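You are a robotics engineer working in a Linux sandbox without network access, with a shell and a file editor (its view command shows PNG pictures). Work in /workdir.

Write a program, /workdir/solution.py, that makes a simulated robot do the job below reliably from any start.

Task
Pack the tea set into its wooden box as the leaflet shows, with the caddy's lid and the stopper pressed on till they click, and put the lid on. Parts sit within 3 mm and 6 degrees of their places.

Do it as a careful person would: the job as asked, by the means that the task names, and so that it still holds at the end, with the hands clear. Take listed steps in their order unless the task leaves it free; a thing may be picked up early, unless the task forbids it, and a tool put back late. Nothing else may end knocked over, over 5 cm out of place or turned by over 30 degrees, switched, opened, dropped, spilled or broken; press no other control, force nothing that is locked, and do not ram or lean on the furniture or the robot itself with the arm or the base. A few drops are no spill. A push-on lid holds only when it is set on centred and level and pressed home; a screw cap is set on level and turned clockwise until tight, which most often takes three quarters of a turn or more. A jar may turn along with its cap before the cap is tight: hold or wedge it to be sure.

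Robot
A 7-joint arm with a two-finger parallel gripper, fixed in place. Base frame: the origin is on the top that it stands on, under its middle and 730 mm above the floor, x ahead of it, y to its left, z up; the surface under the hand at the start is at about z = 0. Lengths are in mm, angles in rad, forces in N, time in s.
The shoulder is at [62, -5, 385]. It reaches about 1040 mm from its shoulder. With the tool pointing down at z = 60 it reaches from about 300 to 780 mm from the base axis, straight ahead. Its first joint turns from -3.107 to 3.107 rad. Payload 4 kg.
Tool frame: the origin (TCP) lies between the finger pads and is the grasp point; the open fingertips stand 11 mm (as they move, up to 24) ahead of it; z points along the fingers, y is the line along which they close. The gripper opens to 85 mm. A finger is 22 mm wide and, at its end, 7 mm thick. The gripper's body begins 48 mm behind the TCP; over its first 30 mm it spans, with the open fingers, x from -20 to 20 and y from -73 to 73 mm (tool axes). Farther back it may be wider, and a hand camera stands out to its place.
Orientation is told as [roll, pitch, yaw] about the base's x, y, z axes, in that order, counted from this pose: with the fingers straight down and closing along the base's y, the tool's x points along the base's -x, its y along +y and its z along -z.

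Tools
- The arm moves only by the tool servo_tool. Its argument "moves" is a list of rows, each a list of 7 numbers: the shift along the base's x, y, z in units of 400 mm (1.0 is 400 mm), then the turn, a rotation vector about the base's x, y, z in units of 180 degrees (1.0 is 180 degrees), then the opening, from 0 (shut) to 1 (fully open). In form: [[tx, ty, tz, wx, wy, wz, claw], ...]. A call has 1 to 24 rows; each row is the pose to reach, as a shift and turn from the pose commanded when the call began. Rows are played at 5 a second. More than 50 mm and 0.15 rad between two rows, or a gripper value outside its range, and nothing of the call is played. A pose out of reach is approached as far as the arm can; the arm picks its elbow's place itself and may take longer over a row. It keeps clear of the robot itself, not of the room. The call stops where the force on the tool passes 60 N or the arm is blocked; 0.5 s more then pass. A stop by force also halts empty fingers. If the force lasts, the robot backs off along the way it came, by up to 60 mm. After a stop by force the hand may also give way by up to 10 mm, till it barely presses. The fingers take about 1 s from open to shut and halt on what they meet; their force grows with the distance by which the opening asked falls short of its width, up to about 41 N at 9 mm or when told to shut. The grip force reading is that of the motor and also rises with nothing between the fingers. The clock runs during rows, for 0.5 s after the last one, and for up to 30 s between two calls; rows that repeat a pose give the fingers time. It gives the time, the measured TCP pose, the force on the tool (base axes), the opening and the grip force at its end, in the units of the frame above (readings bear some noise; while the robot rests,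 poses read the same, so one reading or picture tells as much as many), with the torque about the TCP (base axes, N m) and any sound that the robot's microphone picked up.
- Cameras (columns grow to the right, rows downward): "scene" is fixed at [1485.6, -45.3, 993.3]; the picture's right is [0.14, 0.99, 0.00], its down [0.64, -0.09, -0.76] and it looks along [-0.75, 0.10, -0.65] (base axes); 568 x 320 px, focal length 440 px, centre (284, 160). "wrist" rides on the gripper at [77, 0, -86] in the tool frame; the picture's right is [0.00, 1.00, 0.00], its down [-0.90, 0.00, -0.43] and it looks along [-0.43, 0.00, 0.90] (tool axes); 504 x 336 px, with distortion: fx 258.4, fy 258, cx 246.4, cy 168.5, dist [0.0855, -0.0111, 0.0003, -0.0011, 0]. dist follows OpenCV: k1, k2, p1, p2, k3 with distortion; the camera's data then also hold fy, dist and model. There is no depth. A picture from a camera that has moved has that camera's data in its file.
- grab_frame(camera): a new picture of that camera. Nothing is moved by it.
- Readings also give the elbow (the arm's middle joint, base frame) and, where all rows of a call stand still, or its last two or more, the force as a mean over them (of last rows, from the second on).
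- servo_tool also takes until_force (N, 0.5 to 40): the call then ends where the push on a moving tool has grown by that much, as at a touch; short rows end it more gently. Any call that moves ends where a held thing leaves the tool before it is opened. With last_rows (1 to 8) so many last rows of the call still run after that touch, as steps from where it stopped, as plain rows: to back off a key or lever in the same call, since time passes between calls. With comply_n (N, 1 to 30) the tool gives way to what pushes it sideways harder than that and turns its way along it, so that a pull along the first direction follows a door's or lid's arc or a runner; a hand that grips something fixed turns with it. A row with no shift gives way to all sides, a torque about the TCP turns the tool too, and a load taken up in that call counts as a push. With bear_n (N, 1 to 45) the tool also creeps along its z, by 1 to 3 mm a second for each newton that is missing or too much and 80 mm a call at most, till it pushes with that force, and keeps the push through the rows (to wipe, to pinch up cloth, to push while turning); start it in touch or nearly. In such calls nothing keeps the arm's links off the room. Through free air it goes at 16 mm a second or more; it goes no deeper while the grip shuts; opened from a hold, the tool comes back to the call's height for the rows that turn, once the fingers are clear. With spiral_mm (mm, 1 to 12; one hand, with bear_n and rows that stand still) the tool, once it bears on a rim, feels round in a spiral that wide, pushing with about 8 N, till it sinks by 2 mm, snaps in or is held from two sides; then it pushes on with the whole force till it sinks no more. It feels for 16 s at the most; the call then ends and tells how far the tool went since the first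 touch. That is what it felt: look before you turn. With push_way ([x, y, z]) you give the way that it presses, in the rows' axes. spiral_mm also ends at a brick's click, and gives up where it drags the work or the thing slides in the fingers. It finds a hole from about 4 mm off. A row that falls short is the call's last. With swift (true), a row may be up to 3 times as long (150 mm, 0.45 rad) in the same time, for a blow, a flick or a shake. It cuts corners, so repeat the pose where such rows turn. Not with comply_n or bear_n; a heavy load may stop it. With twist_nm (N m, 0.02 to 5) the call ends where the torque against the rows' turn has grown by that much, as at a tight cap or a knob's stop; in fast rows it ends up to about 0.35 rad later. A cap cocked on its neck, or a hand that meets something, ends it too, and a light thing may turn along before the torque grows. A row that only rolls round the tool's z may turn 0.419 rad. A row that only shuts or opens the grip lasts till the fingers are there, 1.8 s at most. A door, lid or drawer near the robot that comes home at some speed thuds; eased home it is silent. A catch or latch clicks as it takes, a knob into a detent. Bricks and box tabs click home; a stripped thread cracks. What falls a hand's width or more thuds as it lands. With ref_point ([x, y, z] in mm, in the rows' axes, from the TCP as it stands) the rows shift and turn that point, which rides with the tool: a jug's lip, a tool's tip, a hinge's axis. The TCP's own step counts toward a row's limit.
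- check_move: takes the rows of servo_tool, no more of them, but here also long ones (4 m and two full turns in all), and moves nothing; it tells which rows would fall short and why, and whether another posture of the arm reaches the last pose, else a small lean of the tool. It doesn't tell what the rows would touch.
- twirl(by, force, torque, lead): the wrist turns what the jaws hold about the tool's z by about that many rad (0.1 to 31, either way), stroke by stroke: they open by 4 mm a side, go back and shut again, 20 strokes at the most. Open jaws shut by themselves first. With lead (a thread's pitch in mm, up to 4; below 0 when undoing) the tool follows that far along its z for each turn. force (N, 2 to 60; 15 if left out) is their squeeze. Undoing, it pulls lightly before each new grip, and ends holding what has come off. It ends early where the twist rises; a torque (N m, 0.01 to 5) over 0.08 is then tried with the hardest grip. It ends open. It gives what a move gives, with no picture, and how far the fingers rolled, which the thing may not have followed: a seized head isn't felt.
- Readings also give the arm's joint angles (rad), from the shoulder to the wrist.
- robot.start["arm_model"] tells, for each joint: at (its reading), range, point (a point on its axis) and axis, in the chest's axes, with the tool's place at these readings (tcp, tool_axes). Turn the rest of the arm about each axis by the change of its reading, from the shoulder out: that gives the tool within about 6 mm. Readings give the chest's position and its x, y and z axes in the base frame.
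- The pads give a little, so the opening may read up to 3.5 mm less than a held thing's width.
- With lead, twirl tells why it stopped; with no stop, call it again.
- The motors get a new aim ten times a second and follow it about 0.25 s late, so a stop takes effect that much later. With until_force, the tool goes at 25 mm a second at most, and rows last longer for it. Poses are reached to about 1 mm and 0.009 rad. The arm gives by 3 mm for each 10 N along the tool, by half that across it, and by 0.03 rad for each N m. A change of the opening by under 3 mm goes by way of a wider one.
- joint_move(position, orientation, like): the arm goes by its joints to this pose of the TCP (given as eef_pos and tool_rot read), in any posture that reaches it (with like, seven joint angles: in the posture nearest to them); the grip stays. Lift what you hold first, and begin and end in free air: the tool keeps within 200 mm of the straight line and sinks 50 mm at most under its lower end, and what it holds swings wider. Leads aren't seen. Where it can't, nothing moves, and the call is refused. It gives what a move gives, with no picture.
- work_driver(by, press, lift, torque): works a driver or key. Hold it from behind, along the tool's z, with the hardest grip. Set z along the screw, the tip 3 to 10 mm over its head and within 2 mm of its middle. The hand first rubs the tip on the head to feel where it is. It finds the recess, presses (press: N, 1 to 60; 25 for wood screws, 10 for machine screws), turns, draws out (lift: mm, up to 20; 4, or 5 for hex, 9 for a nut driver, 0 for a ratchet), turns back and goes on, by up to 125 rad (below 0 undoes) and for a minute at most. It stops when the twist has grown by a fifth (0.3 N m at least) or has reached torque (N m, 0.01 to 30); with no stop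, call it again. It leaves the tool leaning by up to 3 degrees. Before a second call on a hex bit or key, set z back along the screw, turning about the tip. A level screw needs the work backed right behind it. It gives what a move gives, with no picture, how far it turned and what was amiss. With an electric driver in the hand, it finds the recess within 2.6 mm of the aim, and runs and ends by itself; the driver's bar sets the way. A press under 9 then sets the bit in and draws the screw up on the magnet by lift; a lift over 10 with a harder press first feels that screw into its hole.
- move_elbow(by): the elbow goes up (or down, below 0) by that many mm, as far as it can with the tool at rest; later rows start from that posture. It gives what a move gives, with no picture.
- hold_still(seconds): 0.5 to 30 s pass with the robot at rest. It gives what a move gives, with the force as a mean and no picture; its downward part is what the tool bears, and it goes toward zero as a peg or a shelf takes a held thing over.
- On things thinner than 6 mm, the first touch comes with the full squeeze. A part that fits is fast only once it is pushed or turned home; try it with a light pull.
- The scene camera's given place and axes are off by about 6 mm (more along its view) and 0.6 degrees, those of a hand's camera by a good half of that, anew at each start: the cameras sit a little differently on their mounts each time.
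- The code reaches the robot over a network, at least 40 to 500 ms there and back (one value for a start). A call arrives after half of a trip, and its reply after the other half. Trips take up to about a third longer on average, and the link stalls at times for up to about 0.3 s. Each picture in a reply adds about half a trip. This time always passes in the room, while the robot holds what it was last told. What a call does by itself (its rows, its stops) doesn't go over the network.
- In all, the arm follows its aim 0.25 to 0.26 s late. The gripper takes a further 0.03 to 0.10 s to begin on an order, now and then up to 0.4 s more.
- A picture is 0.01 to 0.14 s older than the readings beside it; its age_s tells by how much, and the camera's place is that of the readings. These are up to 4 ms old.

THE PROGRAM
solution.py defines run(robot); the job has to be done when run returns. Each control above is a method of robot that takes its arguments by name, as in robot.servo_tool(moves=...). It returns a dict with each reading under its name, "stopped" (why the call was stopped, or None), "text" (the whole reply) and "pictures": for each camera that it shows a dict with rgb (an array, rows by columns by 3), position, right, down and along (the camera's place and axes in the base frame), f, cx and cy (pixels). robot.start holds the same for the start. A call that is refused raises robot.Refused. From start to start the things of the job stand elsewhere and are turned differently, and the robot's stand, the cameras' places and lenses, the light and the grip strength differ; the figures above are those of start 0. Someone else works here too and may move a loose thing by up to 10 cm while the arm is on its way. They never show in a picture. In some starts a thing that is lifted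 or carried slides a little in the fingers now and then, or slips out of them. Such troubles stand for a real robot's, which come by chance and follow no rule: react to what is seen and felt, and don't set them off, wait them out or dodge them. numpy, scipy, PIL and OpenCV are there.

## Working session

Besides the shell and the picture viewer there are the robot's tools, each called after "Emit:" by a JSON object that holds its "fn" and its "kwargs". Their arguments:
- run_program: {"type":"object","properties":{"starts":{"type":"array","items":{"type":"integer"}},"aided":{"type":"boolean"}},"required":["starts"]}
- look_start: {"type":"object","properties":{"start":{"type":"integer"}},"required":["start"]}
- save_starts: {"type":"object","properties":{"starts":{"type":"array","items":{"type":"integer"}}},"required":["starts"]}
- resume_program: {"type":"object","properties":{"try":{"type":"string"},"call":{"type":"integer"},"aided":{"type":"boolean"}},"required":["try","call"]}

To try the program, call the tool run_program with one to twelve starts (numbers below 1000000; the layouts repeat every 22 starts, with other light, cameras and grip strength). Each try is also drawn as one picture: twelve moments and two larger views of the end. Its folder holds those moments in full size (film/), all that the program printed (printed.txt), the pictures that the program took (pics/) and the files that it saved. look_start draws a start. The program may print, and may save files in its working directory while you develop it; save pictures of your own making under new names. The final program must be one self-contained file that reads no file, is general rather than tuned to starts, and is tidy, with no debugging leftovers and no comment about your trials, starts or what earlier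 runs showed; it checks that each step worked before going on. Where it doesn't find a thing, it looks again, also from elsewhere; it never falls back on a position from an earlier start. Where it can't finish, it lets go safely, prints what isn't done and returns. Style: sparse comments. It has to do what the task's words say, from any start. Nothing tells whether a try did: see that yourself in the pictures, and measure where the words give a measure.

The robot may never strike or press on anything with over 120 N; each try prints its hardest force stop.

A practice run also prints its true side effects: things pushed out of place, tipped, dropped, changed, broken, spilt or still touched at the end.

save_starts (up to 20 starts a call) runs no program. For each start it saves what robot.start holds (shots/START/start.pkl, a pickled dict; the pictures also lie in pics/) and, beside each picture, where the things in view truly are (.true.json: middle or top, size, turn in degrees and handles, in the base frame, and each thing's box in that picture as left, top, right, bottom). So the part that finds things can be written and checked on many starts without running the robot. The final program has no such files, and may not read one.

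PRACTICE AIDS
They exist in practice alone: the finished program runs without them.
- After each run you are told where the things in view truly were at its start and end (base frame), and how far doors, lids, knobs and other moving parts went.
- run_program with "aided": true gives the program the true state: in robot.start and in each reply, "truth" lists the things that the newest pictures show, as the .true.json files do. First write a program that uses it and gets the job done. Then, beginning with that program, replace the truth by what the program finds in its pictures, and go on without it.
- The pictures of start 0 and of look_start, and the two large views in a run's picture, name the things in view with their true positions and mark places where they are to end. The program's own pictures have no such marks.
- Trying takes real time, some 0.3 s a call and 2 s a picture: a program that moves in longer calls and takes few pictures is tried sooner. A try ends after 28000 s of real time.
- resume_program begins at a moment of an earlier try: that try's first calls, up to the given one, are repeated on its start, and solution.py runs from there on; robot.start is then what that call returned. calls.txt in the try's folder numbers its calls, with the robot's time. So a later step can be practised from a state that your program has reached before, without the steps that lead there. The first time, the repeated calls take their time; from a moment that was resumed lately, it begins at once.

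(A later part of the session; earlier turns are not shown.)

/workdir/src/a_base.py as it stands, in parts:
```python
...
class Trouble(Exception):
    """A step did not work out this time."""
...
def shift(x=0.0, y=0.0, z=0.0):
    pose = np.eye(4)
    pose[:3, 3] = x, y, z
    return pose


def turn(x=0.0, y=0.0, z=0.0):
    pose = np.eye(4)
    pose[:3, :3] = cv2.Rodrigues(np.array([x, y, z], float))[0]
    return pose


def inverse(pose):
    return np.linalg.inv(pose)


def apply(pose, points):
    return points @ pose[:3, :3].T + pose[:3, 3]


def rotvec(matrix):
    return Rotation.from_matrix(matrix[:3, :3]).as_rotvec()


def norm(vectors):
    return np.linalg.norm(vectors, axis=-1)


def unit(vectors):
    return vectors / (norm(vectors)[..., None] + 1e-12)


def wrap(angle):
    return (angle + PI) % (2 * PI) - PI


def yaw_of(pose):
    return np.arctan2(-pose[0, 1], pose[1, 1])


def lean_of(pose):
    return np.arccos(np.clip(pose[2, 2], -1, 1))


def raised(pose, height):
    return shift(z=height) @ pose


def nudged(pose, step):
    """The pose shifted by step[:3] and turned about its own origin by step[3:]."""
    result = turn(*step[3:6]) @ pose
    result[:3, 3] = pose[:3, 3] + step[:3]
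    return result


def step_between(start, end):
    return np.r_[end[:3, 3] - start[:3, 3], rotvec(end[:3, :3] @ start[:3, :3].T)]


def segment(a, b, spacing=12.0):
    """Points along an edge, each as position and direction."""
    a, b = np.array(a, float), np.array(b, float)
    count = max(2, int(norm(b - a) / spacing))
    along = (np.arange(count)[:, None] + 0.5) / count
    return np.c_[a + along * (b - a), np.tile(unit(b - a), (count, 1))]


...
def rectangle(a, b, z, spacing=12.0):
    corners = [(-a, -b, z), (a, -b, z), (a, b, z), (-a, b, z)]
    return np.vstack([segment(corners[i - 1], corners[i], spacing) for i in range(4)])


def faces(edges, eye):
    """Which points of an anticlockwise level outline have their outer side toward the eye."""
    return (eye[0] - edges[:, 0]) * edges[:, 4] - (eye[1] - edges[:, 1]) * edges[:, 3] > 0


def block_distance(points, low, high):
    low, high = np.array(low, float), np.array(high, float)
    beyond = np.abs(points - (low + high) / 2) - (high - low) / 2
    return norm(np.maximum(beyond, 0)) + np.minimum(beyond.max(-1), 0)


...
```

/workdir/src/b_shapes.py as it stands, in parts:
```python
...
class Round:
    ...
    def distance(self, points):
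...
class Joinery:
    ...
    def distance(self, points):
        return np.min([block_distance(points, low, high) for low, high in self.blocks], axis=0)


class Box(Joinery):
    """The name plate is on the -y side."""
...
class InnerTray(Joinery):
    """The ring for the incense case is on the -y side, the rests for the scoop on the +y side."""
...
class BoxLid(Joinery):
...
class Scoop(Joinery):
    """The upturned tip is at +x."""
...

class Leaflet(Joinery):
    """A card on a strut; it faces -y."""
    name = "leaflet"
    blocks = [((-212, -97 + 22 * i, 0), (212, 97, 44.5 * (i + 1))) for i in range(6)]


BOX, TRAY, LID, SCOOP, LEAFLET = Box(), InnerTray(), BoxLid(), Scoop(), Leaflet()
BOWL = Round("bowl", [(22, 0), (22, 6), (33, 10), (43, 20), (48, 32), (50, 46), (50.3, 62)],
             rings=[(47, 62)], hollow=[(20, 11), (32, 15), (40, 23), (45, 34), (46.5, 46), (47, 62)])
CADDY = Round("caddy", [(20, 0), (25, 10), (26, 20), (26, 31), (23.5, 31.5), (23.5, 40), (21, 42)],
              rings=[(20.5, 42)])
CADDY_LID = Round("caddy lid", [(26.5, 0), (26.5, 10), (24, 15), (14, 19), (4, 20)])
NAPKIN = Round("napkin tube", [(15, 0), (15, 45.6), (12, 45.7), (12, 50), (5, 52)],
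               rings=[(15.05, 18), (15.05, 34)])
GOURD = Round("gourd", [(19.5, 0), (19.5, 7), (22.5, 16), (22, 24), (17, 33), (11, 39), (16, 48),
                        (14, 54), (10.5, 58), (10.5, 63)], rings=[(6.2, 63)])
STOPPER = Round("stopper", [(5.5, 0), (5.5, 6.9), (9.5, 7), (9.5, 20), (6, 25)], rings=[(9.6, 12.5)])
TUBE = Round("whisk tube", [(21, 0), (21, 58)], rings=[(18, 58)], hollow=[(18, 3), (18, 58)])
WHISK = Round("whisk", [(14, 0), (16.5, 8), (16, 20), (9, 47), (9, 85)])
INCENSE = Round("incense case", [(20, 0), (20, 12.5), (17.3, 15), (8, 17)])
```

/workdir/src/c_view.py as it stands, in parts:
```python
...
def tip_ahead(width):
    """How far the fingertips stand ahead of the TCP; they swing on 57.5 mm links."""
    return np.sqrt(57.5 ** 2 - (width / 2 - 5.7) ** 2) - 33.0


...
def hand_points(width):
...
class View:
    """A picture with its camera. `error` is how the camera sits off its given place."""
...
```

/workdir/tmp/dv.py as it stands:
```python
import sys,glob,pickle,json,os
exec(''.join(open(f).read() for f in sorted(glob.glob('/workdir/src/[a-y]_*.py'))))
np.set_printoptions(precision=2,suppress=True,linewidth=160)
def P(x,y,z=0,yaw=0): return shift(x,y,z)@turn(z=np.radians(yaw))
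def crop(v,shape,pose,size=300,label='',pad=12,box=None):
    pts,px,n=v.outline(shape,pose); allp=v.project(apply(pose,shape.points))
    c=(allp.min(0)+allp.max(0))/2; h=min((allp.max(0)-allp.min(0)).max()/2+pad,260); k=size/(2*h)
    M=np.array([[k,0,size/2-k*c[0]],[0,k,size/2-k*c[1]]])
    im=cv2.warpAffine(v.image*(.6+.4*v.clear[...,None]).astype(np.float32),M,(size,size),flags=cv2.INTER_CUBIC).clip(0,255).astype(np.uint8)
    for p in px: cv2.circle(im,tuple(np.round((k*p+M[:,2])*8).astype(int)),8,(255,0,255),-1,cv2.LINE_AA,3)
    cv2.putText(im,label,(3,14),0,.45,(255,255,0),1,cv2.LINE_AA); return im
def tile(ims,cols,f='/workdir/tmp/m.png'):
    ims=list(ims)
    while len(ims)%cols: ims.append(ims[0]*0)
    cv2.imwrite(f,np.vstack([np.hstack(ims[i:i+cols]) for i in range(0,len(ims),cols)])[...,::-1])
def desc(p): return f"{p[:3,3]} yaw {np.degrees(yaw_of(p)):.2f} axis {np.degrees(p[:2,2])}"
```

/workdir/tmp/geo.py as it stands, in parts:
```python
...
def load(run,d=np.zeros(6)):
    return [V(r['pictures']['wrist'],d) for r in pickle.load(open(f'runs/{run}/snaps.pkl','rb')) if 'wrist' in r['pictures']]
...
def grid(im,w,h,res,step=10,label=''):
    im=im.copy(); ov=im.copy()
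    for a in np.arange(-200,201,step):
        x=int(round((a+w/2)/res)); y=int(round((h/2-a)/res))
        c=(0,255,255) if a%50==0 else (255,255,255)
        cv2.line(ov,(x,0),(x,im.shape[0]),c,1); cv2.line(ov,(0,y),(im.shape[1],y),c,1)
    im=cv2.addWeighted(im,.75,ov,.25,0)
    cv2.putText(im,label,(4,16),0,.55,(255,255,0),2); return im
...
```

View /workdir/tmp/m.png

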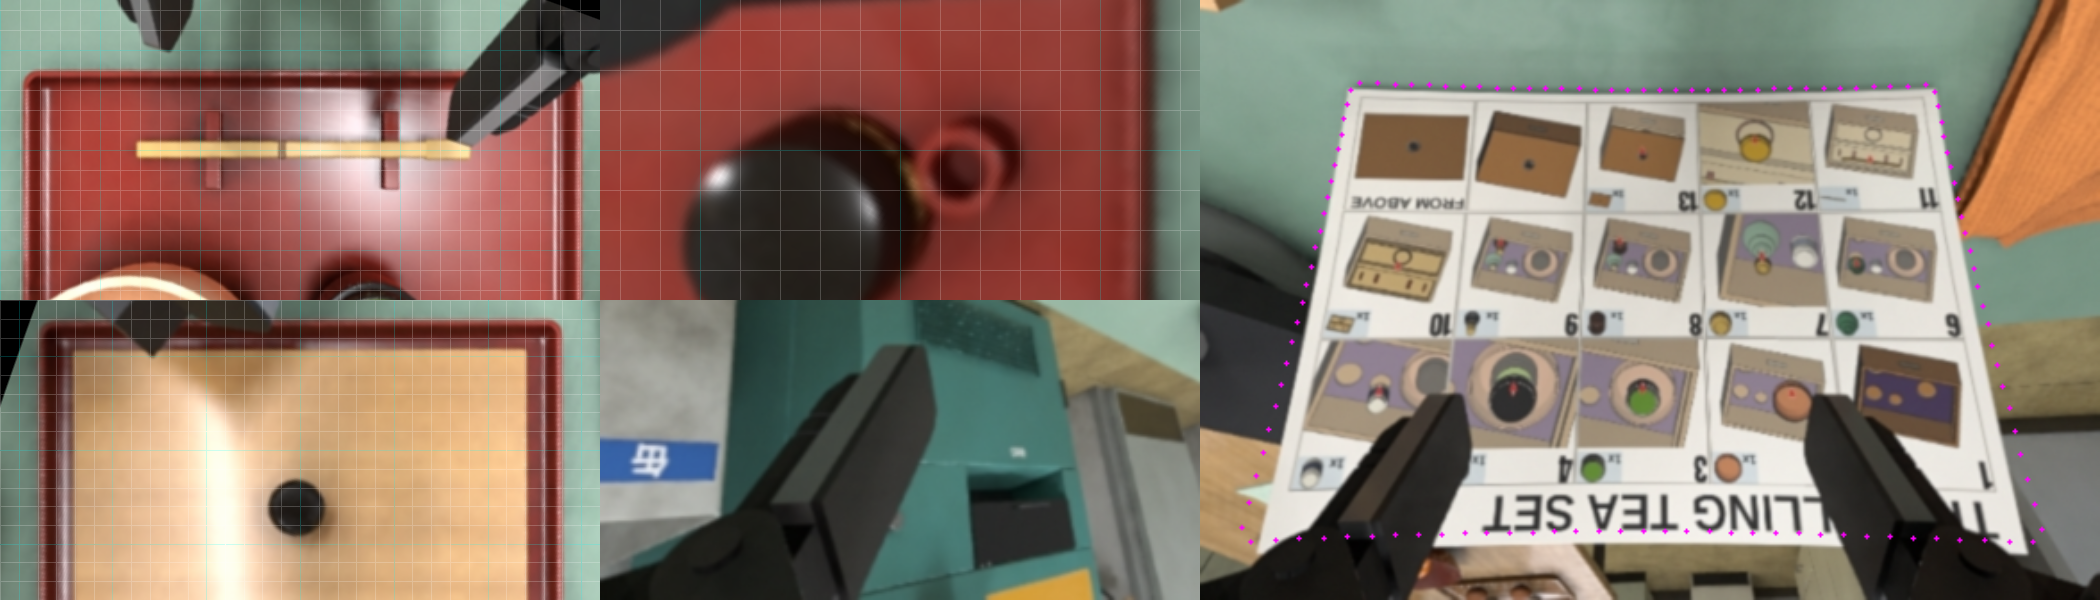

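```bash
cd /workdir
python3 - <<'E'
s=open('/workdir/src/b_shapes.py').read()
old=s[s.index('class Leaflet'):s.index('BOWL = Round')]
new='''class Leaflet(Joinery):
    """A card on a strut; it faces -y."""
    name = "leaflet"
    blocks = [((-212, -97 + 25 * i, 0), (212, 97, 44.5 * (i + 1))) for i in range(6)]

    def edges(self, eye):
        corners = [(-210, -96, 1), (210, -96, 1), (210, 55, 263), (-210, 55, 263)]
        return np.vstack([segment(corners[i - 1], corners[i], 20) for i in range(4)])


class RedTray(Joinery):
    def __init__(self, name, a, b):
        self.name, self.half = name, (a, b)
        self.blocks = [((-a, -b, 0), (a, b, RED_TRAY_FLOOR)),
                       ((-a, -b, 0), (7 - a, b, 14)), ((a - 7, -b, 0), (a, b, 14)),
                       ((-a, -b, 0), (a, 7 - b, 14)), ((-a, b - 7, 0), (a, b, 14))]
        super().__init__()

    def edges(self, eye):
        top, foot = (rectangle(*self.half, z, 20) for z in (12, 2))
        return np.vstack([top[~faces(top, eye)], foot[faces(foot, eye)]])


class Stand(Joinery):
    """The robot's own plate, column and pole."""
    name = "stand"
    blocks = [((-115, -125, 62), (112, 232, 102)), ((-110, -110, 0), (110, 110, 62)),
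              ((5, -55, 0), (115, 55, 440)), ((-105, 145, 0), (-35, 215, 900))]


BOX, TRAY, LID, SCOOP, LEAFLET, STAND = Box(), InnerTray(), BoxLid(), Scoop(), Leaflet(), Stand()
UTENSIL_TRAY, LID_TRAY = RedTray("utensil tray", 140, 170), RedTray("lid tray", 140, 190)
'''
open('/workdir/src/b_shapes.py','w').write(s.replace(old,new))
E
cat > src/e_arm.py <<'E'
# ---------------------------------------------------------------- the arm

SHOULDER = np.array([61.0, 0.0, 385.0])
UPPER_ARM, FOREARM, WRIST_TO_TCP = 420.8, 314.3, 309.5
NEAREST, FARTHEST = 247.0, 731.0
WRIST_LIMITS = np.array([3.05, 2.04, 3.05])
FINGERS_DOWN = np.diag([-1.0, 1.0, -1.0])


def hand(heading, tilt):
    """The hand points down, tilted toward the heading; its camera is on that side."""
    return turn(z=heading) @ turn(y=-tilt) @ turn(x=PI)


def heading_of(pose):
    return wrap(yaw_of(pose) + PI)


def wrist_of(pose):
    return pose[:3, 3] - WRIST_TO_TCP * pose[:3, 2]


def bearing_of(point):
    return np.arctan2(point[1] - SHOULDER[1], point[0] - SHOULDER[0])


def reach_margin(pose):
    arm = wrist_of(pose) - SHOULDER
    return min(norm(arm * (1, 1, arm[2] > 0)) - NEAREST, FARTHEST - norm(arm))


def within_reach(pose, margin=6.0):
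    """The pose, drawn in or pushed out at its height as far as the arm needs."""
    arm = wrist_of(pose) - SHOULDER
    low, high = (np.sqrt(max(d ** 2 - arm[2] ** 2, 200.0 ** 2)) for d in (NEAREST + margin, FARTHEST - margin))
    out = norm(arm[:2])
    return shift(*(arm[:2] / out * (np.clip(out, low, high) - out))) @ pose


def postures(pose):
    """The two sets of joint angles that reach the pose with the elbow on top, the roomier first."""
    arm = wrist_of(pose) - SHOULDER
    span = np.clip(norm(arm), NEAREST, FARTHEST)
    elbow = np.arccos((span ** 2 - UPPER_ARM ** 2 - FOREARM ** 2) / (2 * UPPER_ARM * FOREARM))
    shoulder = np.arctan2(norm(arm[:2]), arm[2]) - np.arcsin(FOREARM * np.sin(elbow) / span)
    base = np.arctan2(arm[1], arm[0])
    rest = (turn(z=base) @ turn(y=shoulder + elbow)).T[:3, :3] @ pose[:3, :3] @ turn(z=PI)[:3, :3]
    roll, bend = np.arctan2(-rest[1, 2], rest[0, 2]), np.arccos(np.clip(rest[2, 2], -1, 1))
    spin = np.arctan2(-rest[2, 1], -rest[2, 0])
    both = [np.array([base, shoulder, 0, elbow, wrap(roll + k * PI), bend * (1 - 2 * k), wrap(spin + k * PI)])
            for k in (0, 1)]
    return sorted(both, key=lambda joints: -wrist_room(joints))


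def wrist_room(joints):
    return np.min(WRIST_LIMITS - np.abs(joints[4:]))


def straight(start, end, spacing=20.0):
    step = step_between(start, end)
    count = int(max(1, np.ceil(norm(step[:3]) / spacing), np.ceil(norm(step[3:]) / 0.1)))
    return [nudged(start, step * (i + 1) / count) for i in range(count)]


def swing(start, end, spin):
    """A path on which the wrist circles the base while the heading changes by spin."""
    a, b = wrist_of(start), wrist_of(end)
    out = norm((a - SHOULDER)[:2]), norm((b - SHOULDER)[:2])
    bend = rotvec((turn(z=-spin) @ end)[:3, :3] @ start[:3, :3].T)
    length = abs(bearing_of(b) - bearing_of(a)) * max(out) + abs(out[1] - out[0]) + abs(b[2] - a[2])
    count = int(max(length / 25, (abs(spin) + norm(bend)) / 0.1)) + 1
    path = []
    for share in np.arange(1, count + 1) / count:
        pose = turn(z=spin * share) @ turn(*bend * share) @ start
        bearing = bearing_of(a) + share * (bearing_of(b) - bearing_of(a))
        radial = (out[0] + share * (out[1] - out[0])) * np.array([np.cos(bearing), np.sin(bearing)])
        pose[:2, 3] = SHOULDER[:2] + radial + WRIST_TO_TCP * pose[:2, 2]
        pose[2, 3] = start[2, 3] + share * (end[2, 3] - start[2, 3])
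        path.append(pose)
    return path


def paced(start, path, stride, slowest):
    """The path cut into rows of about stride mm, with a gentle start and end."""
    poses = [start] + list(path)
    steps = [step_between(a, b) for a, b in zip(poses, poses[1:])]
    marks = np.r_[0, np.cumsum([max(norm(s[:3]), 330 * norm(s[3:]), 1e-6) for s in steps])]
    rows, at = [], 0.0
    while at < marks[-1]:
        at = min(marks[-1], at + min(stride, slowest + at, slowest + 0.4 * (marks[-1] - at)))
        i = min(np.searchsorted(marks, at), len(steps)) - 1
        rows.append(nudged(poses[i], steps[i] * (at - marks[i]) / (marks[i + 1] - marks[i])))
    return rows


class Arm:
    def __init__(self, robot):
        self.robot = robot
        self.reading = robot.start
        self.bias = np.zeros(6)
        self.camera_error = np.eye(4)
        self.opening = FULL_OPENING
        self.clicked = False
        self.aim = self.pose

    @property
    def pose(self):
        pose = shift(*self.reading["eef_pos"])
        pose[:3, :3] = Rotation.from_euler("xyz", self.reading["tool_rot"]).as_matrix() @ FINGERS_DOWN
        return nudged(pose, self.bias)

    @property
    def width(self):
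        return float(np.clip(self.reading["gripper_width"], 0, FULL_OPENING))

    @property
    def force(self):
        return np.array(self.reading.get("mean force", self.reading["contact_force"]), float)

    def rows(self, poses):
        rows, last = [], np.zeros(3)
        for pose in poses:
            step = step_between(self.aim, pose)
            spin = min((step[3:], step[3:] - 2 * PI * unit(step[3:])), key=lambda s: norm(s - last))
            rows.append([*map(float, step[:3] / 400), *map(float, spin / PI), self.opening / FULL_OPENING])
            last = spin
        return rows

    def play(self, poses, **options):
        """Plays the rows; tells whether they ran to their end."""
        for first in range(0, len(poses), 21):
            part = poses[first:first + 21]
            self.reading = self.robot.servo_tool(moves=self.rows(part), **options)
            self.clicked |= "click" in self.reading["text"].lower()
            self.aim = part[-1]
            off = step_between(self.aim, self.pose)
            if self.reading["stopped"] or norm(off[:3]) > 14 or norm(off[3:]) > 0.05:
                self.aim = self.pose
                return False
        return True

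    def follow(self, path, stride=42.0, slowest=8.0):
        if not self.play(paced(self.aim, path, stride, slowest)):
            raise Trouble(f"a move was cut short ({self.reading['stopped'] or 'out of reach'})")

    def feel(self, goal, force, stride=5.0):
        """Goes straight toward the goal; tells whether it touched something on the way."""
        return not self.play(straight(self.aim, goal, stride), until_force=force)

    def settle(self, goal, tolerance=0.5, angle=0.01, tries=5):
        """Corrects the aim until the measured pose is at the goal."""
        for _ in range(tries):
            off = step_between(self.pose, goal)
            if norm(off[:2]) < tolerance and abs(off[2]) < 1.2 and norm(off[3:]) < angle:
                break
            self.follow([nudged(self.aim, 0.8 * off)])
        self.aim = self.pose

    def set_opening(self, opening):
        self.opening = float(np.clip(opening, 0, FULL_OPENING))
        self.play([self.aim] * 3)

    def can_follow(self, path):
        picks = np.unique(np.linspace(0, len(path) - 1, 24).round().astype(int))
        try:
            return "fall short" not in self.robot.check_move(moves=self.rows([path[i] for i in picks]))["text"]
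        except self.robot.Refused:
            return False

    def move_by_joints(self, goal):
        angles = Rotation.from_matrix(goal[:3, :3] @ FINGERS_DOWN).as_euler("xyz")
        for joints in postures(goal):
            try:
                self.reading = self.robot.joint_move(position=goal[:3, 3].tolist(), orientation=angles.tolist(),
                                                     like=joints.tolist())
            except self.robot.Refused:
                continue
            self.aim = self.pose
            return not self.reading["stopped"]
        return False

    def look(self):
        """A picture from the hand; its camera's place also sharpens the pose readings."""
        view = View(self.robot.grab_frame(camera="wrist")["pictures"]["wrist"], self.width, self.camera_error)
        before = self.pose
        self.bias = self.bias + step_between(before, view.tool)
        self.aim = nudged(self.aim, step_between(before, self.pose))
        return view


E
cat > src/f_plan.py <<'E'
# ---------------------------------------------------------------- grips and routes

class Hold:
    """Where the pads take a part: on a band of heights, no lower than floor, off its axis by offset."""

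    def __init__(self, width, band, floor, tilts, liked, offset=0.0, gap=7.0):
        self.width, self.band, self.floor, self.offset, self.gap = width, band, floor, offset, gap
        self.tilts, self.liked = np.radians(tilts), np.radians(liked)


HOLDS = {
    BOWL: Hold(4.0, (46, 62), 42, range(0, 36, 5), 10, offset=48.5),
    CADDY: Hold(52.0, (20, 31), 21, range(0, 36, 5), 15),
    CADDY_LID: Hold(53.0, (0, 10), 1.5, range(0, 36, 5), 10),
    NAPKIN: Hold(30.0, (20, 45), 26, range(15, 41, 5), 25),
    GOURD: Hold(32.0, (44, 52), 37, range(20, 46, 5), 30),
    STOPPER: Hold(19.0, (8, 20), 8.5, range(15, 46, 5), 25),
    TUBE: Hold(42.0, (20, 58), 36, range(20, 46, 5), 30),
    WHISK: Hold(18.0, (60, 85), 63, range(15, 41, 5), 25),
    INCENSE: Hold(40.0, (0, 12.5), 4, range(0, 36, 5), 10),
    TRAY: Hold(11.5, (3, 25), 7, range(0, 21, 5), 5),
    SCOOP: Hold(8.0, (0, 3), -4, range(0, 21, 5), 5),
    LID: Hold(27.6, (13, 29), 14.5, range(0, 21, 5), 0),
}
TURNING_TILTS = np.radians([-125, -120, -115, -35, -30, -25, 55, 60, 65, 145, 150, 155])


def grip_for(part, tilt, leans, final):
    """The hand's pose on the part, as deep as the floor allows at each lean that the part will have."""
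    hold = HOLDS[part]
    middle = np.mean(hold.band)
    side, depth = (grid.ravel() for grid in np.meshgrid(np.arange(-8, 8.1, 0.5), np.arange(1, 30, 0.5)))
    allowed = np.ones(len(side), bool)
    limits = [(0, middle - hold.floor)] if final else []
    for quarter in np.round(np.array(leans) / (PI / 2)).astype(int):
        if part.spins:
            limits.append((quarter, (middle, part.radius, part.height - middle)[quarter] - 1.5))
    for quarter, room in limits:
        slant = min(wrap(tilt + quarter * PI / 2), wrap(tilt - quarter * PI / 2), key=abs)
        allowed &= depth * np.cos(slant) + side * np.sin(slant) + 11 * abs(np.sin(slant)) <= room
        allowed &= np.radians(-36) < slant < np.radians(66)
    if not allowed.any():
        return None
    along = np.linspace(*hold.band, 12)[:, None] - middle
    inside = np.minimum(11 - np.abs(side + along * np.sin(tilt)), depth + along * np.cos(tilt))
    worth = np.clip(inside, 0, 3).mean(0) + 0.002 * depth - 0.01 * np.abs(side)
    best = np.argmax(np.where(allowed, worth, -9))
    return shift(z=middle) @ hand(0, tilt) @ shift(-side[best], 0, depth[best] - tip_ahead(hold.width))


def level_spin(pose):
    """The same pose of a round part, spun about its axis so that its y axis is level."""
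    axis = pose[:3, 2]
    result = turn(z=np.arctan2(axis[1], axis[0])) @ turn(y=lean_of(pose))
    result[:3, 3] = pose[:3, 3]
    return result


class Scene:
    """Where the things stand, and how much room they leave."""

    def __init__(self):
        self.poses = {STAND: np.eye(4)}

    def clearance(self, points, without=(), enough=30.0):
        """The distance from the points to the nearest thing, the table and the trays' floors aside."""
        least = enough
        for shape, pose in self.poses.items():
            if shape not in without:
                local = apply(inverse(pose), points)
                local = local[block_distance(local, shape.points.min(0), shape.points.max(0)) < least]
                if isinstance(shape, RedTray):
                    local = local[(np.abs(local[:, :2]) > np.array(shape.half) - 20).any(1)]
                    local[:, 2] = np.maximum(local[:, 2], 13.9)
                if len(local):
                    least = min(least, shape.distance(local).min())
        return least

    def ground(self, point):
        """The height of what a loose thing stands on there."""
        for tray in (UTENSIL_TRAY, LID_TRAY):
            if tray in self.poses and (np.abs(apply(inverse(self.poses[tray]), point)[:2]) < tray.half).all():
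                return RED_TRAY_FLOOR
        return 0.0

    def merit(self, pose, points, without, enough):
        """How well the hand can come straight down to this pose: its room in mm, less a little for awkwardness."""
        reach = reach_margin(pose)
        if reach < 2:
            return -50.0 + reach
        placed = apply(pose, points)
        if placed[:, 2].min() < 0.5 or placed[points[:, 2] < -70, 2].min() < 20:
            return -50.0
        room = enough
        for height in (0, 12, 30, 55, 90):
            room = min(room, self.clearance(placed + height * UP, without, enough))
            if room < -3:
                break
        joints = postures(pose)[0]
        return room - max(0, 30 - reach) / 15 - 4 * max(0, 0.5 - wrist_room(joints)) - 0.2 * abs(joints[6] + joints[4])

    def choose_grip(self, part, goal, final=True, shunned=()):
        """The best (merit, hand at the part, hand at the goal) for taking the part to the goal."""
        hold, source = HOLDS[part], self.poses[part]
        leans = [lean_of(source), lean_of(goal)]
        turning = max(leans) > 0.7
        taking, leaving = hand_points(hold.width + 2 * hold.gap), hand_points(hold.width + 5)
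        round_the_clock = np.radians(np.arange(0, 360, 10))
        best = (-99.0, None, None)

        def best_spin(pose, grip, spins, points, enough, avoid=()):
            if part.spins and 0.7 < lean_of(pose) < PI - 0.7:
                pose, spins = level_spin(pose), (0, PI)
            hands = [pose @ turn(z=spin) @ grip for spin in spins]
            merits = [self.merit(h, points, (part,), enough) - 8 * sum(norm(rotvec(h[:3, :3] @ a[:3, :3].T)) < 0.4 for a in avoid)
                      if h[2, 2] < -0.3 else -50 for h in hands]
            return max(merits), hands[int(np.argmax(merits))]

        for tilt in TURNING_TILTS if turning else hold.tilts:
            grip = grip_for(part, tilt, leans, final)
            if grip is None:
                continue
            if part.spins:
                choices = [(shift(y=side * hold.offset) @ grip, round_the_clock)
                           for side in ((-1, 1) if hold.offset else (1,))]
            else:
                choices = [(turn(z=spin) @ grip, (0,)) for spin in (round_the_clock[::9] if part is LID else (0, PI))]
            for grip, spins in choices:
                here, start = best_spin(source, grip, spins, taking, 12.0, shunned)
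                if here - 2 < best[0]:
                    continue
                there, end = best_spin(goal, grip, spins, leaving, 8.0)
                merit = min(here - 2, there) + 0.1 * (here + there) - (0 if turning else 6 * abs(tilt - hold.liked))
                if merit > best[0]:
                    best = (merit, start, end)
        return best

    def room_along(self, path, points, without):
        return min(self.clearance(apply(pose, points), without) for pose in path)

    def way_up(self, pose, height, points, without):
        """A path up to the height: straight if it can, else out from under what overhangs."""
        ways = []
        asides = [(0, 0)] + [(far * np.cos(a), far * np.sin(a)) for far in (40, 80) for a in np.arange(8) * PI / 4]
        for aside in asides:
            low = raised(pose, min(22.0, height - pose[2, 3]))
            out = shift(*aside) @ low
            top = raised(out, height - out[2, 3])
            path = straight(pose, low) + straight(low, out) + straight(out, top)
            path = [within_reach(p, min(6.0, reach_margin(pose))) for p in path]
            ways.append((self.room_along(path[2:], points, without), path))
            if ways[-1][0] >= min(12.0, self.clearance(apply(pose, points), without)) - 1:
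                return path
        return max(ways, key=lambda way: way[0] - 0.5 * len(way[1]))[1]

    def routes(self, start, end, joints, points, without):
        """Paths over everything from start to end, the likelier sense of turning first."""
        twist = joints[0] + joints[4] + joints[6] + joints[2] * np.cos(joints[1])
        begin = twist + wrap(heading_of(start) - twist)
        bearing = bearing_of(wrist_of(end))
        spin = bearing + wrap(heading_of(end) - bearing) - begin
        lowest = min(start[2, 3], end[2, 3])
        for spin in (spin, spin - 2 * PI * np.sign(spin)):
            for height in np.arange(lowest, 520, 35):
                if abs(spin) > 5.5:
                    break
                tops = [within_reach(raised(p, max(0, height - p[2, 3])), min(6.0, reach_margin(p))) for p in (start, end)]
                if self.room_along(swing(*tops, spin), points, without) < 22:
                    continue
                up, down = (self.way_up(p, top[2, 3], points, without) for p, top in zip((start, end), tops))
                across = swing(up[-1], down[-1], spin)
                if self.room_along(across, points, without) >= 22:
                    yield up + across + down[-2::-1] + [end]
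                    break


E
cat > src/g_pack.py <<'E'
# ---------------------------------------------------------------- the job

class Step:
    """A part, the thing it goes on, its place there, and how deep it sinks in."""

    def __init__(self, part, base, place, sinks, press=0.0):
        self.part, self.base, self.place, self.sinks, self.press = part, base, shift(*place), sinks, press


def well(part):
    return Step(part, BOX, (*Box.WELLS[part.name][:2], Box.FLOOR), Box.LINING - Box.FLOOR)


STEPS = [well(BOWL), Step(CADDY, BOWL, (0, 0, 11), 4), Step(CADDY_LID, CADDY, (0, 0, 31), 11, press=20),
         well(NAPKIN), well(GOURD), Step(STOPPER, GOURD, (0, 0, 56), 7, press=20),
         well(TUBE), Step(WHISK, TUBE, (0, 0, 3), 55), Step(TRAY, BOX, (0, 0, Box.LEDGE), Box.RIM - Box.LEDGE),
         Step(SCOOP, TRAY, (0, InnerTray.RESTS, InnerTray.NOTCH), 5),
         Step(INCENSE, TRAY, (0, InnerTray.RING, InnerTray.FLOOR), 3),
         Step(LID, BOX, (0, 0, Box.RIM - BoxLid.PLUG), BoxLid.PLUG)]
STANDING = (3, 3, 0.3, 1e-3, 1e-3, 0.05)


def log(*words):
    pass


class Packer:
    def __init__(self, robot):
        self.arm = Arm(robot)
        self.scene = Scene()
        self.poses = self.scene.poses
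        self.held = None
        self.in_hand = None

    def travel(self, goal):
        points, without = hand_points(max(self.arm.width, self.arm.opening)), ()
        if self.held:
            points, without = np.vstack([points, apply(self.in_hand, self.held.points)]), (self.held,)
        joints = self.arm.reading["joint angles"]
        for path in self.scene.routes(self.arm.aim, goal, joints, points, without):
            if self.arm.can_follow(path):
                return self.arm.follow(path)
            log("route refused")
        height = 400.0
        self.arm.follow(self.scene.way_up(self.arm.aim, max(height, self.arm.aim[2, 3]), points, without))
        down = self.scene.way_up(goal, max(height, goal[2, 3]), points, without)
        log("by joints")
        if not self.arm.move_by_joints(down[-1]):
            raise Trouble("no way to get there")
        self.arm.follow(down[::-1] + [goal])

    def view_from(self, target, distance, heading, tilt):
        pose = hand(heading, tilt)
        camera = pose @ MOUNT
        pose[:3, 3] = target - distance * camera[:3, 2] - camera[:3, 3]
        self.travel(within_reach(pose, 15))
        return self.arm.look()

    def calibrate(self):
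        centre = self.poses[BOX][:3, 3] + 70 * UP
        bearing = bearing_of(centre)
        views = [self.view_from(centre, 300, bearing + side, tilt) for side, tilt in ((-1.7, 0.35), (0, 0), (1.7, 0.1))]
        self.poses[BOX], self.arm.camera_error, support = calibrate(views, self.poses[BOX])
        log("calibrated", self.arm.camera_error[:3, 3], np.degrees(rotvec(self.arm.camera_error)), support)

    def see_in_hand(self, view):
        part = self.held
        pose, support = fit([view], part, view.tool @ self.in_hand, (3, 1, 2, 0.01, 0.05, 0.01), view.tool)
        new = inverse(view.tool) @ pose
        log("in hand", part.name, step_between(self.in_hand, new) * (1, 1, 1, 57.3, 57.3, 57.3), round(support, 2))
        self.keep(view, part, pose, "hand")
        return new

    def keep(self, *what):
        pass

    def pick(self, part, goal):
        arm, hold = self.arm, HOLDS[part]
        merit, start, end = self.scene.choose_grip(part, goal)
        log("grip", part.name, merit, start[:3, 3], np.degrees([heading_of(start), heading_of(end), np.arccos(-start[2, 2])]))
        grip = inverse(self.poses[part]) @ start
        arm.opening = hold.width + 2 * hold.gap
        self.travel(within_reach(raised(start, 75)))
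        views = [arm.look()]
        self.poses[part], support = fit(views, part, self.poses[part], STANDING, reaches=(8, 5, 3.5, 2.5, 1.5))
        self.keep(views[0], part, self.poses[part], "hover")
        log("seen", self.poses[part][:3, 3], support)
        start = self.poses[part] @ grip
        arm.follow([raised(start, 28)])
        arm.settle(raised(start, 28), 1.0)
        views.append(arm.look())
        self.poses[part], support = fit(views, part, self.poses[part], STANDING)
        log("seen", self.poses[part][:3, 3], support)
        start = self.poses[part] @ grip
        if arm.feel(start, 4):
            raise Trouble("touched on the way down")
        arm.settle(start, 0.8, tries=2)
        arm.set_opening(0)
        log("shut", arm.width, arm.reading["finger_force"], arm.force)
        view = arm.look()
        self.held, self.in_hand = part, inverse(view.tool) @ self.poses[part]
        self.in_hand = self.see_in_hand(view)
        arm.follow([raised(arm.aim, 20)], slowest=4)
        self.see_in_hand(arm.look())
        return end

    def place(self, step, end):
        arm, part = self.arm, step.part
        goal = self.poses[step.base] @ step.place

        def hand_at(goal):
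            if part.spins:
                goal = goal @ turn(z=wrap(heading_of(end) - heading_of(goal @ inverse(self.in_hand))))
            return goal @ inverse(self.in_hand)

        self.travel(raised(hand_at(goal), max(Box.RIM + 25 - goal[2, 3], 40)))
        view = arm.look()
        self.see_in_hand(view)
        above = raised(hand_at(goal), step.sinks + 3)
        if arm.feel(raised(above, 5), 5, 12):
            raise Trouble("touched in the box")
        self.in_hand = self.see_in_hand(arm.look())
        for attempt in range(5):
            target = hand_at(goal)
            arm.settle(raised(target, step.sinks + 2.5), 0.4, 0.005)
            touched = arm.feel(raised(target, -4), 4, 2)
            log("touch", touched, step_between(target, arm.pose) * (1, 1, 1, 57.3, 57.3, 57.3), arm.force, arm.reading["moment"], arm.clicked)
            if arm.pose[2, 3] - target[2, 3] < 0.55 * step.sinks + 1:
                break
        if step.press:
            for depth in range(5):
                arm.play([raised(arm.aim, -2.5)] * 2)
                log("press", step_between(target, arm.pose)[:3], arm.force, arm.clicked, arm.reading["text"].splitlines()[-1])
                if arm.clicked or arm.force[2] > 40:
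                    break
            arm.clicked = False
            arm.play([arm.pose] * 2)
        self.see_in_hand(arm.look())
        arm.set_opening(HOLDS[part].width + 6)
        self.held = None
        self.poses[part] = goal
        arm.follow([raised(arm.aim, 45)], slowest=4)
        view = arm.look()
        pose, support = fit([view], part, goal, (3, 3, 1, 0.01, 0.01, 0.05))
        self.keep(view, part, pose, "placed")
        log("placed", step_between(goal, pose) * (1, 1, 1, 57.3, 57.3, 57.3), support)
        self.poses[part] = pose

    def run(self):
        self.calibrate()
        for step in STEPS:
            self.place(step, self.pick(step.part, self.poses[step.base] @ step.place))


E
cat > src/z_dev.py <<'E'
import pickle, traceback
np.set_printoptions(precision=2, suppress=True, linewidth=200)
NAMES = {BOX: "wooden tea set box", CADDY: "black lacquer caddy", NAPKIN: "blue and white napkin tube", TRAY: "pale inner tray",
         GOURD: "green sweets gourd", TUBE: "brown whisk tube", BOWL: "travel tea bowl", WHISK: "small bamboo whisk", SCOOP: "bamboo tea scoop",
         LID: "wooden box lid", INCENSE: "yellow incense case", CADDY_LID: "black caddy lid", STOPPER: "straw stopper",
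         UTENSIL_TRAY: "red utensil tray", LEAFLET: "tea set leaflet", LID_TRAY: "red lid tray"}
KEPT = []
def truth_poses(truth):
    T = {t["name"]: t for t in truth}
    return {s: shift(*T[n]["centre"][:2], T[n]["foot_top_z"][0]) @ turn(z=np.radians(T[n]["yaw"])) for s, n in NAMES.items() if n in T}
def keep(self, view, part, pose, tag):
    KEPT.append(dict(pic=view.picture, width=view.width, error=self.arm.camera_error, part=part.name, pose=pose, tag=tag))
Packer.keep = keep
_init = View.__init__
def init(self, picture, *a):
    _init(self, picture, *a); self.picture = picture
View.__init__ = init
def run(robot):
    global log
    p = Packer(robot)
    def log(*w): print(f"[{p.arm.reading['time_s']:.0f}]", *[round(float(x), 2) if isinstance(x, float) else x for x in w])
    p.poses.update(truth_poses(robot.start["truth"]))
    try:
        p.arm.move_by_joints(shift(520, 0, 380) @ hand(0, 0.2))
        p.poses.update(truth_poses(robot.grab_frame(camera="wrist")["truth"]))
        p.run()
    except Exception:
        traceback.print_exc(file=__import__("sys").stdout); print(p.arm.reading["text"])
    pickle.dump(KEPT, open("kept.pkl", "wb"))
E
cat > build.sh <<'E'
cd /workdir; cat src/[a-y]_*.py > solution.py; if [ "$1" = dev ]; then cat src/z_dev.py >> solution.py; fi; python3 -c "import ast;ast.parse(open('solution.py').read())"
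E
sh build.sh dev; cat > tmp/t3.py <<'E'
exec(open('/workdir/tmp/dv.py').read()); exec(open('/workdir/src/z_dev.py').read())
import time
for s in map(int,sys.argv[1:]):
    sc=Scene()
    for k in (s,s+22,s+44):
        for c in('scene','wrist'):
            f=f'shots/{k}/pics/000_{c}.true.json'
            if os.path.exists(f): sc.poses.update(truth_poses(json.load(open(f))['things']))
    out=f'{s}:'; t=time.time()
    for st in STEPS:
        goal=sc.poses[st.base]@st.place
        m,a,b=sc.choose_grip(st.part,goal); sc.poses[st.part]=goal
        out+=f" {st.part.name[:9]} {m:.1f}/{np.degrees(np.arccos(-a[2,2])):.0f}/{np.degrees(wrap(heading_of(b)-yaw_of(sc.poses[BOX]))):.0f}"
    print(out,round(time.time()-t))
E
python3 tmp/t3.py 0 1 2 4 6 9 10 12 13 14 17 19
```

```text
0: bowl 10.0/10/80 caddy 5.3/15/130 caddy lid 7.1/10/140 napkin tu 3.4/30/130 gourd 8.4/30/40 stopper 3.7/25/50 whisk tub 2.9/35/-40 whisk 8.7/30/-40 inner tra 9.7/5/0 scoop 4.1/5/180 incense c 5.8/5/80 box lid 9.7/0/0 49
1: bowl 9.9/10/-110 caddy 5.4/15/-130 caddy lid 7.3/10/-140 napkin tu 2.9/30/130 gourd 7.4/30/40 stopper 2.0/25/40 whisk tub 3.1/35/-40 whisk 8.8/30/-40 inner tra 9.7/5/-180 scoop 4.3/5/-180 incense c 6.4/10/-110 box lid 9.9/0/-90 31
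2: bowl 10.0/10/-110 caddy 4.7/15/-140 caddy lid 7.3/10/-140 napkin tu 3.0/30/130 gourd 7.5/30/40 stopper 0.4/25/40 whisk tub 3.1/35/-40 whisk 8.8/30/-40 inner tra 9.7/5/180 scoop 4.3/5/180 incense c 6.4/10/-110 box lid 9.9/0/-90 33
4: bowl 10.0/10/-110 caddy 5.4/15/-130 caddy lid 7.3/10/-140 napkin tu 3.0/35/130 gourd 7.2/30/40 stopper 1.6/25/40 whisk tub 3.1/35/-40 whisk 8.8/30/-40 inner tra 9.7/5/180 scoop 4.3/5/180 incense c 6.4/10/-110 box lid 9.9/0/-90 33
6: bowl 9.9/10/120 caddy 5.4/15/170 caddy lid 6.7/15/150 napkin tu 3.6/30/130 gourd 8.8/30/40 stopper 3.4/25/50 whisk tub 0.6/35/-40 whisk 6.6/30/-50 inner tra 9.9/5/-180 scoop 4.4/5/-180 incense c 6.2/10/110 box lid 9.7/0/90 40
9: bowl 10.0/10/-110 caddy 4.1/20/-130 caddy lid 7.3/10/-140 napkin tu 3.2/30/130 gourd 7.2/30/40 stopper 1.8/25/40 whisk tub 3.1/35/-40 whisk 8.8/30/-40 inner tra 9.7/5/180 scoop 4.3/5/180 incense c 6.4/10/-110 box lid 9.9/0/-90 40
10: bowl 8.9/10/90 caddy 5.0/15/130 caddy lid 7.0/10/-30 napkin tu 3.2/30/130 gourd 7.3/30/40 stopper 1.5/25/40 whisk tub 0.7/45/-30 whisk 6.9/40/-30 inner tra 8.0/5/-0 scoop 1.6/20/-0 incense c 5.4/5/120 box lid 7.4/5/90 46
12: bowl 9.8/10/120 caddy 5.4/15/170 caddy lid 7.4/10/170 napkin tu 2.8/20/60 gourd 8.7/30/40 stopper 3.4/25/50 whisk tub 1.2/35/-40 whisk 7.1/30/-50 inner tra 9.9/5/-180 scoop 4.4/5/-180 incense c 6.2/10/110 box lid 9.7/0/90 41
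13: bowl 10.0/10/-120 caddy 5.5/15/-130 caddy lid 7.3/10/-140 napkin tu 3.2/30/130 gourd 6.6/30/40 stopper 1.2/25/40 whisk tub 3.0/35/-40 whisk 8.8/30/-40 inner tra 9.7/5/180 scoop 4.3/5/180 incense c 6.4/10/-110 box lid 9.8/0/-90 42
14: bowl 9.8/10/120 caddy 5.1/15/170 caddy lid 7.4/10/170 napkin tu 3.3/30/130 gourd 8.2/30/40 stopper 3.2/25/50 whisk tub 1.3/35/-40 whisk 7.2/30/-50 inner tra 9.9/5/-180 scoop 4.5/5/-180 incense c 6.2/10/110 box lid 9.6/0/90 45
17: bowl 7.9/25/130 caddy 5.5/15/-130 caddy lid 7.1/10/-140 napkin tu 3.3/30/130 gourd 6.9/30/40 stopper 1.5/25/40 whisk tub 3.0/35/-40 whisk 8.8/30/-40 inner tra 9.7/5/-180 scoop 4.3/5/-180 incense c 6.4/10/-110 box lid 9.9/0/-90 44
19: bowl 9.9/10/-80 caddy 5.2/15/10 caddy lid 7.1/10/0 napkin tu 2.8/20/60 gourd 8.8/30/40 stopper 3.4/25/40 whisk tub 1.1/30/-40 whisk 8.2/25/-40 inner tra 9.8/5/0 scoop 4.2/5/0 incense c 6.4/10/-70 box lid 9.8/0/-90 33
```

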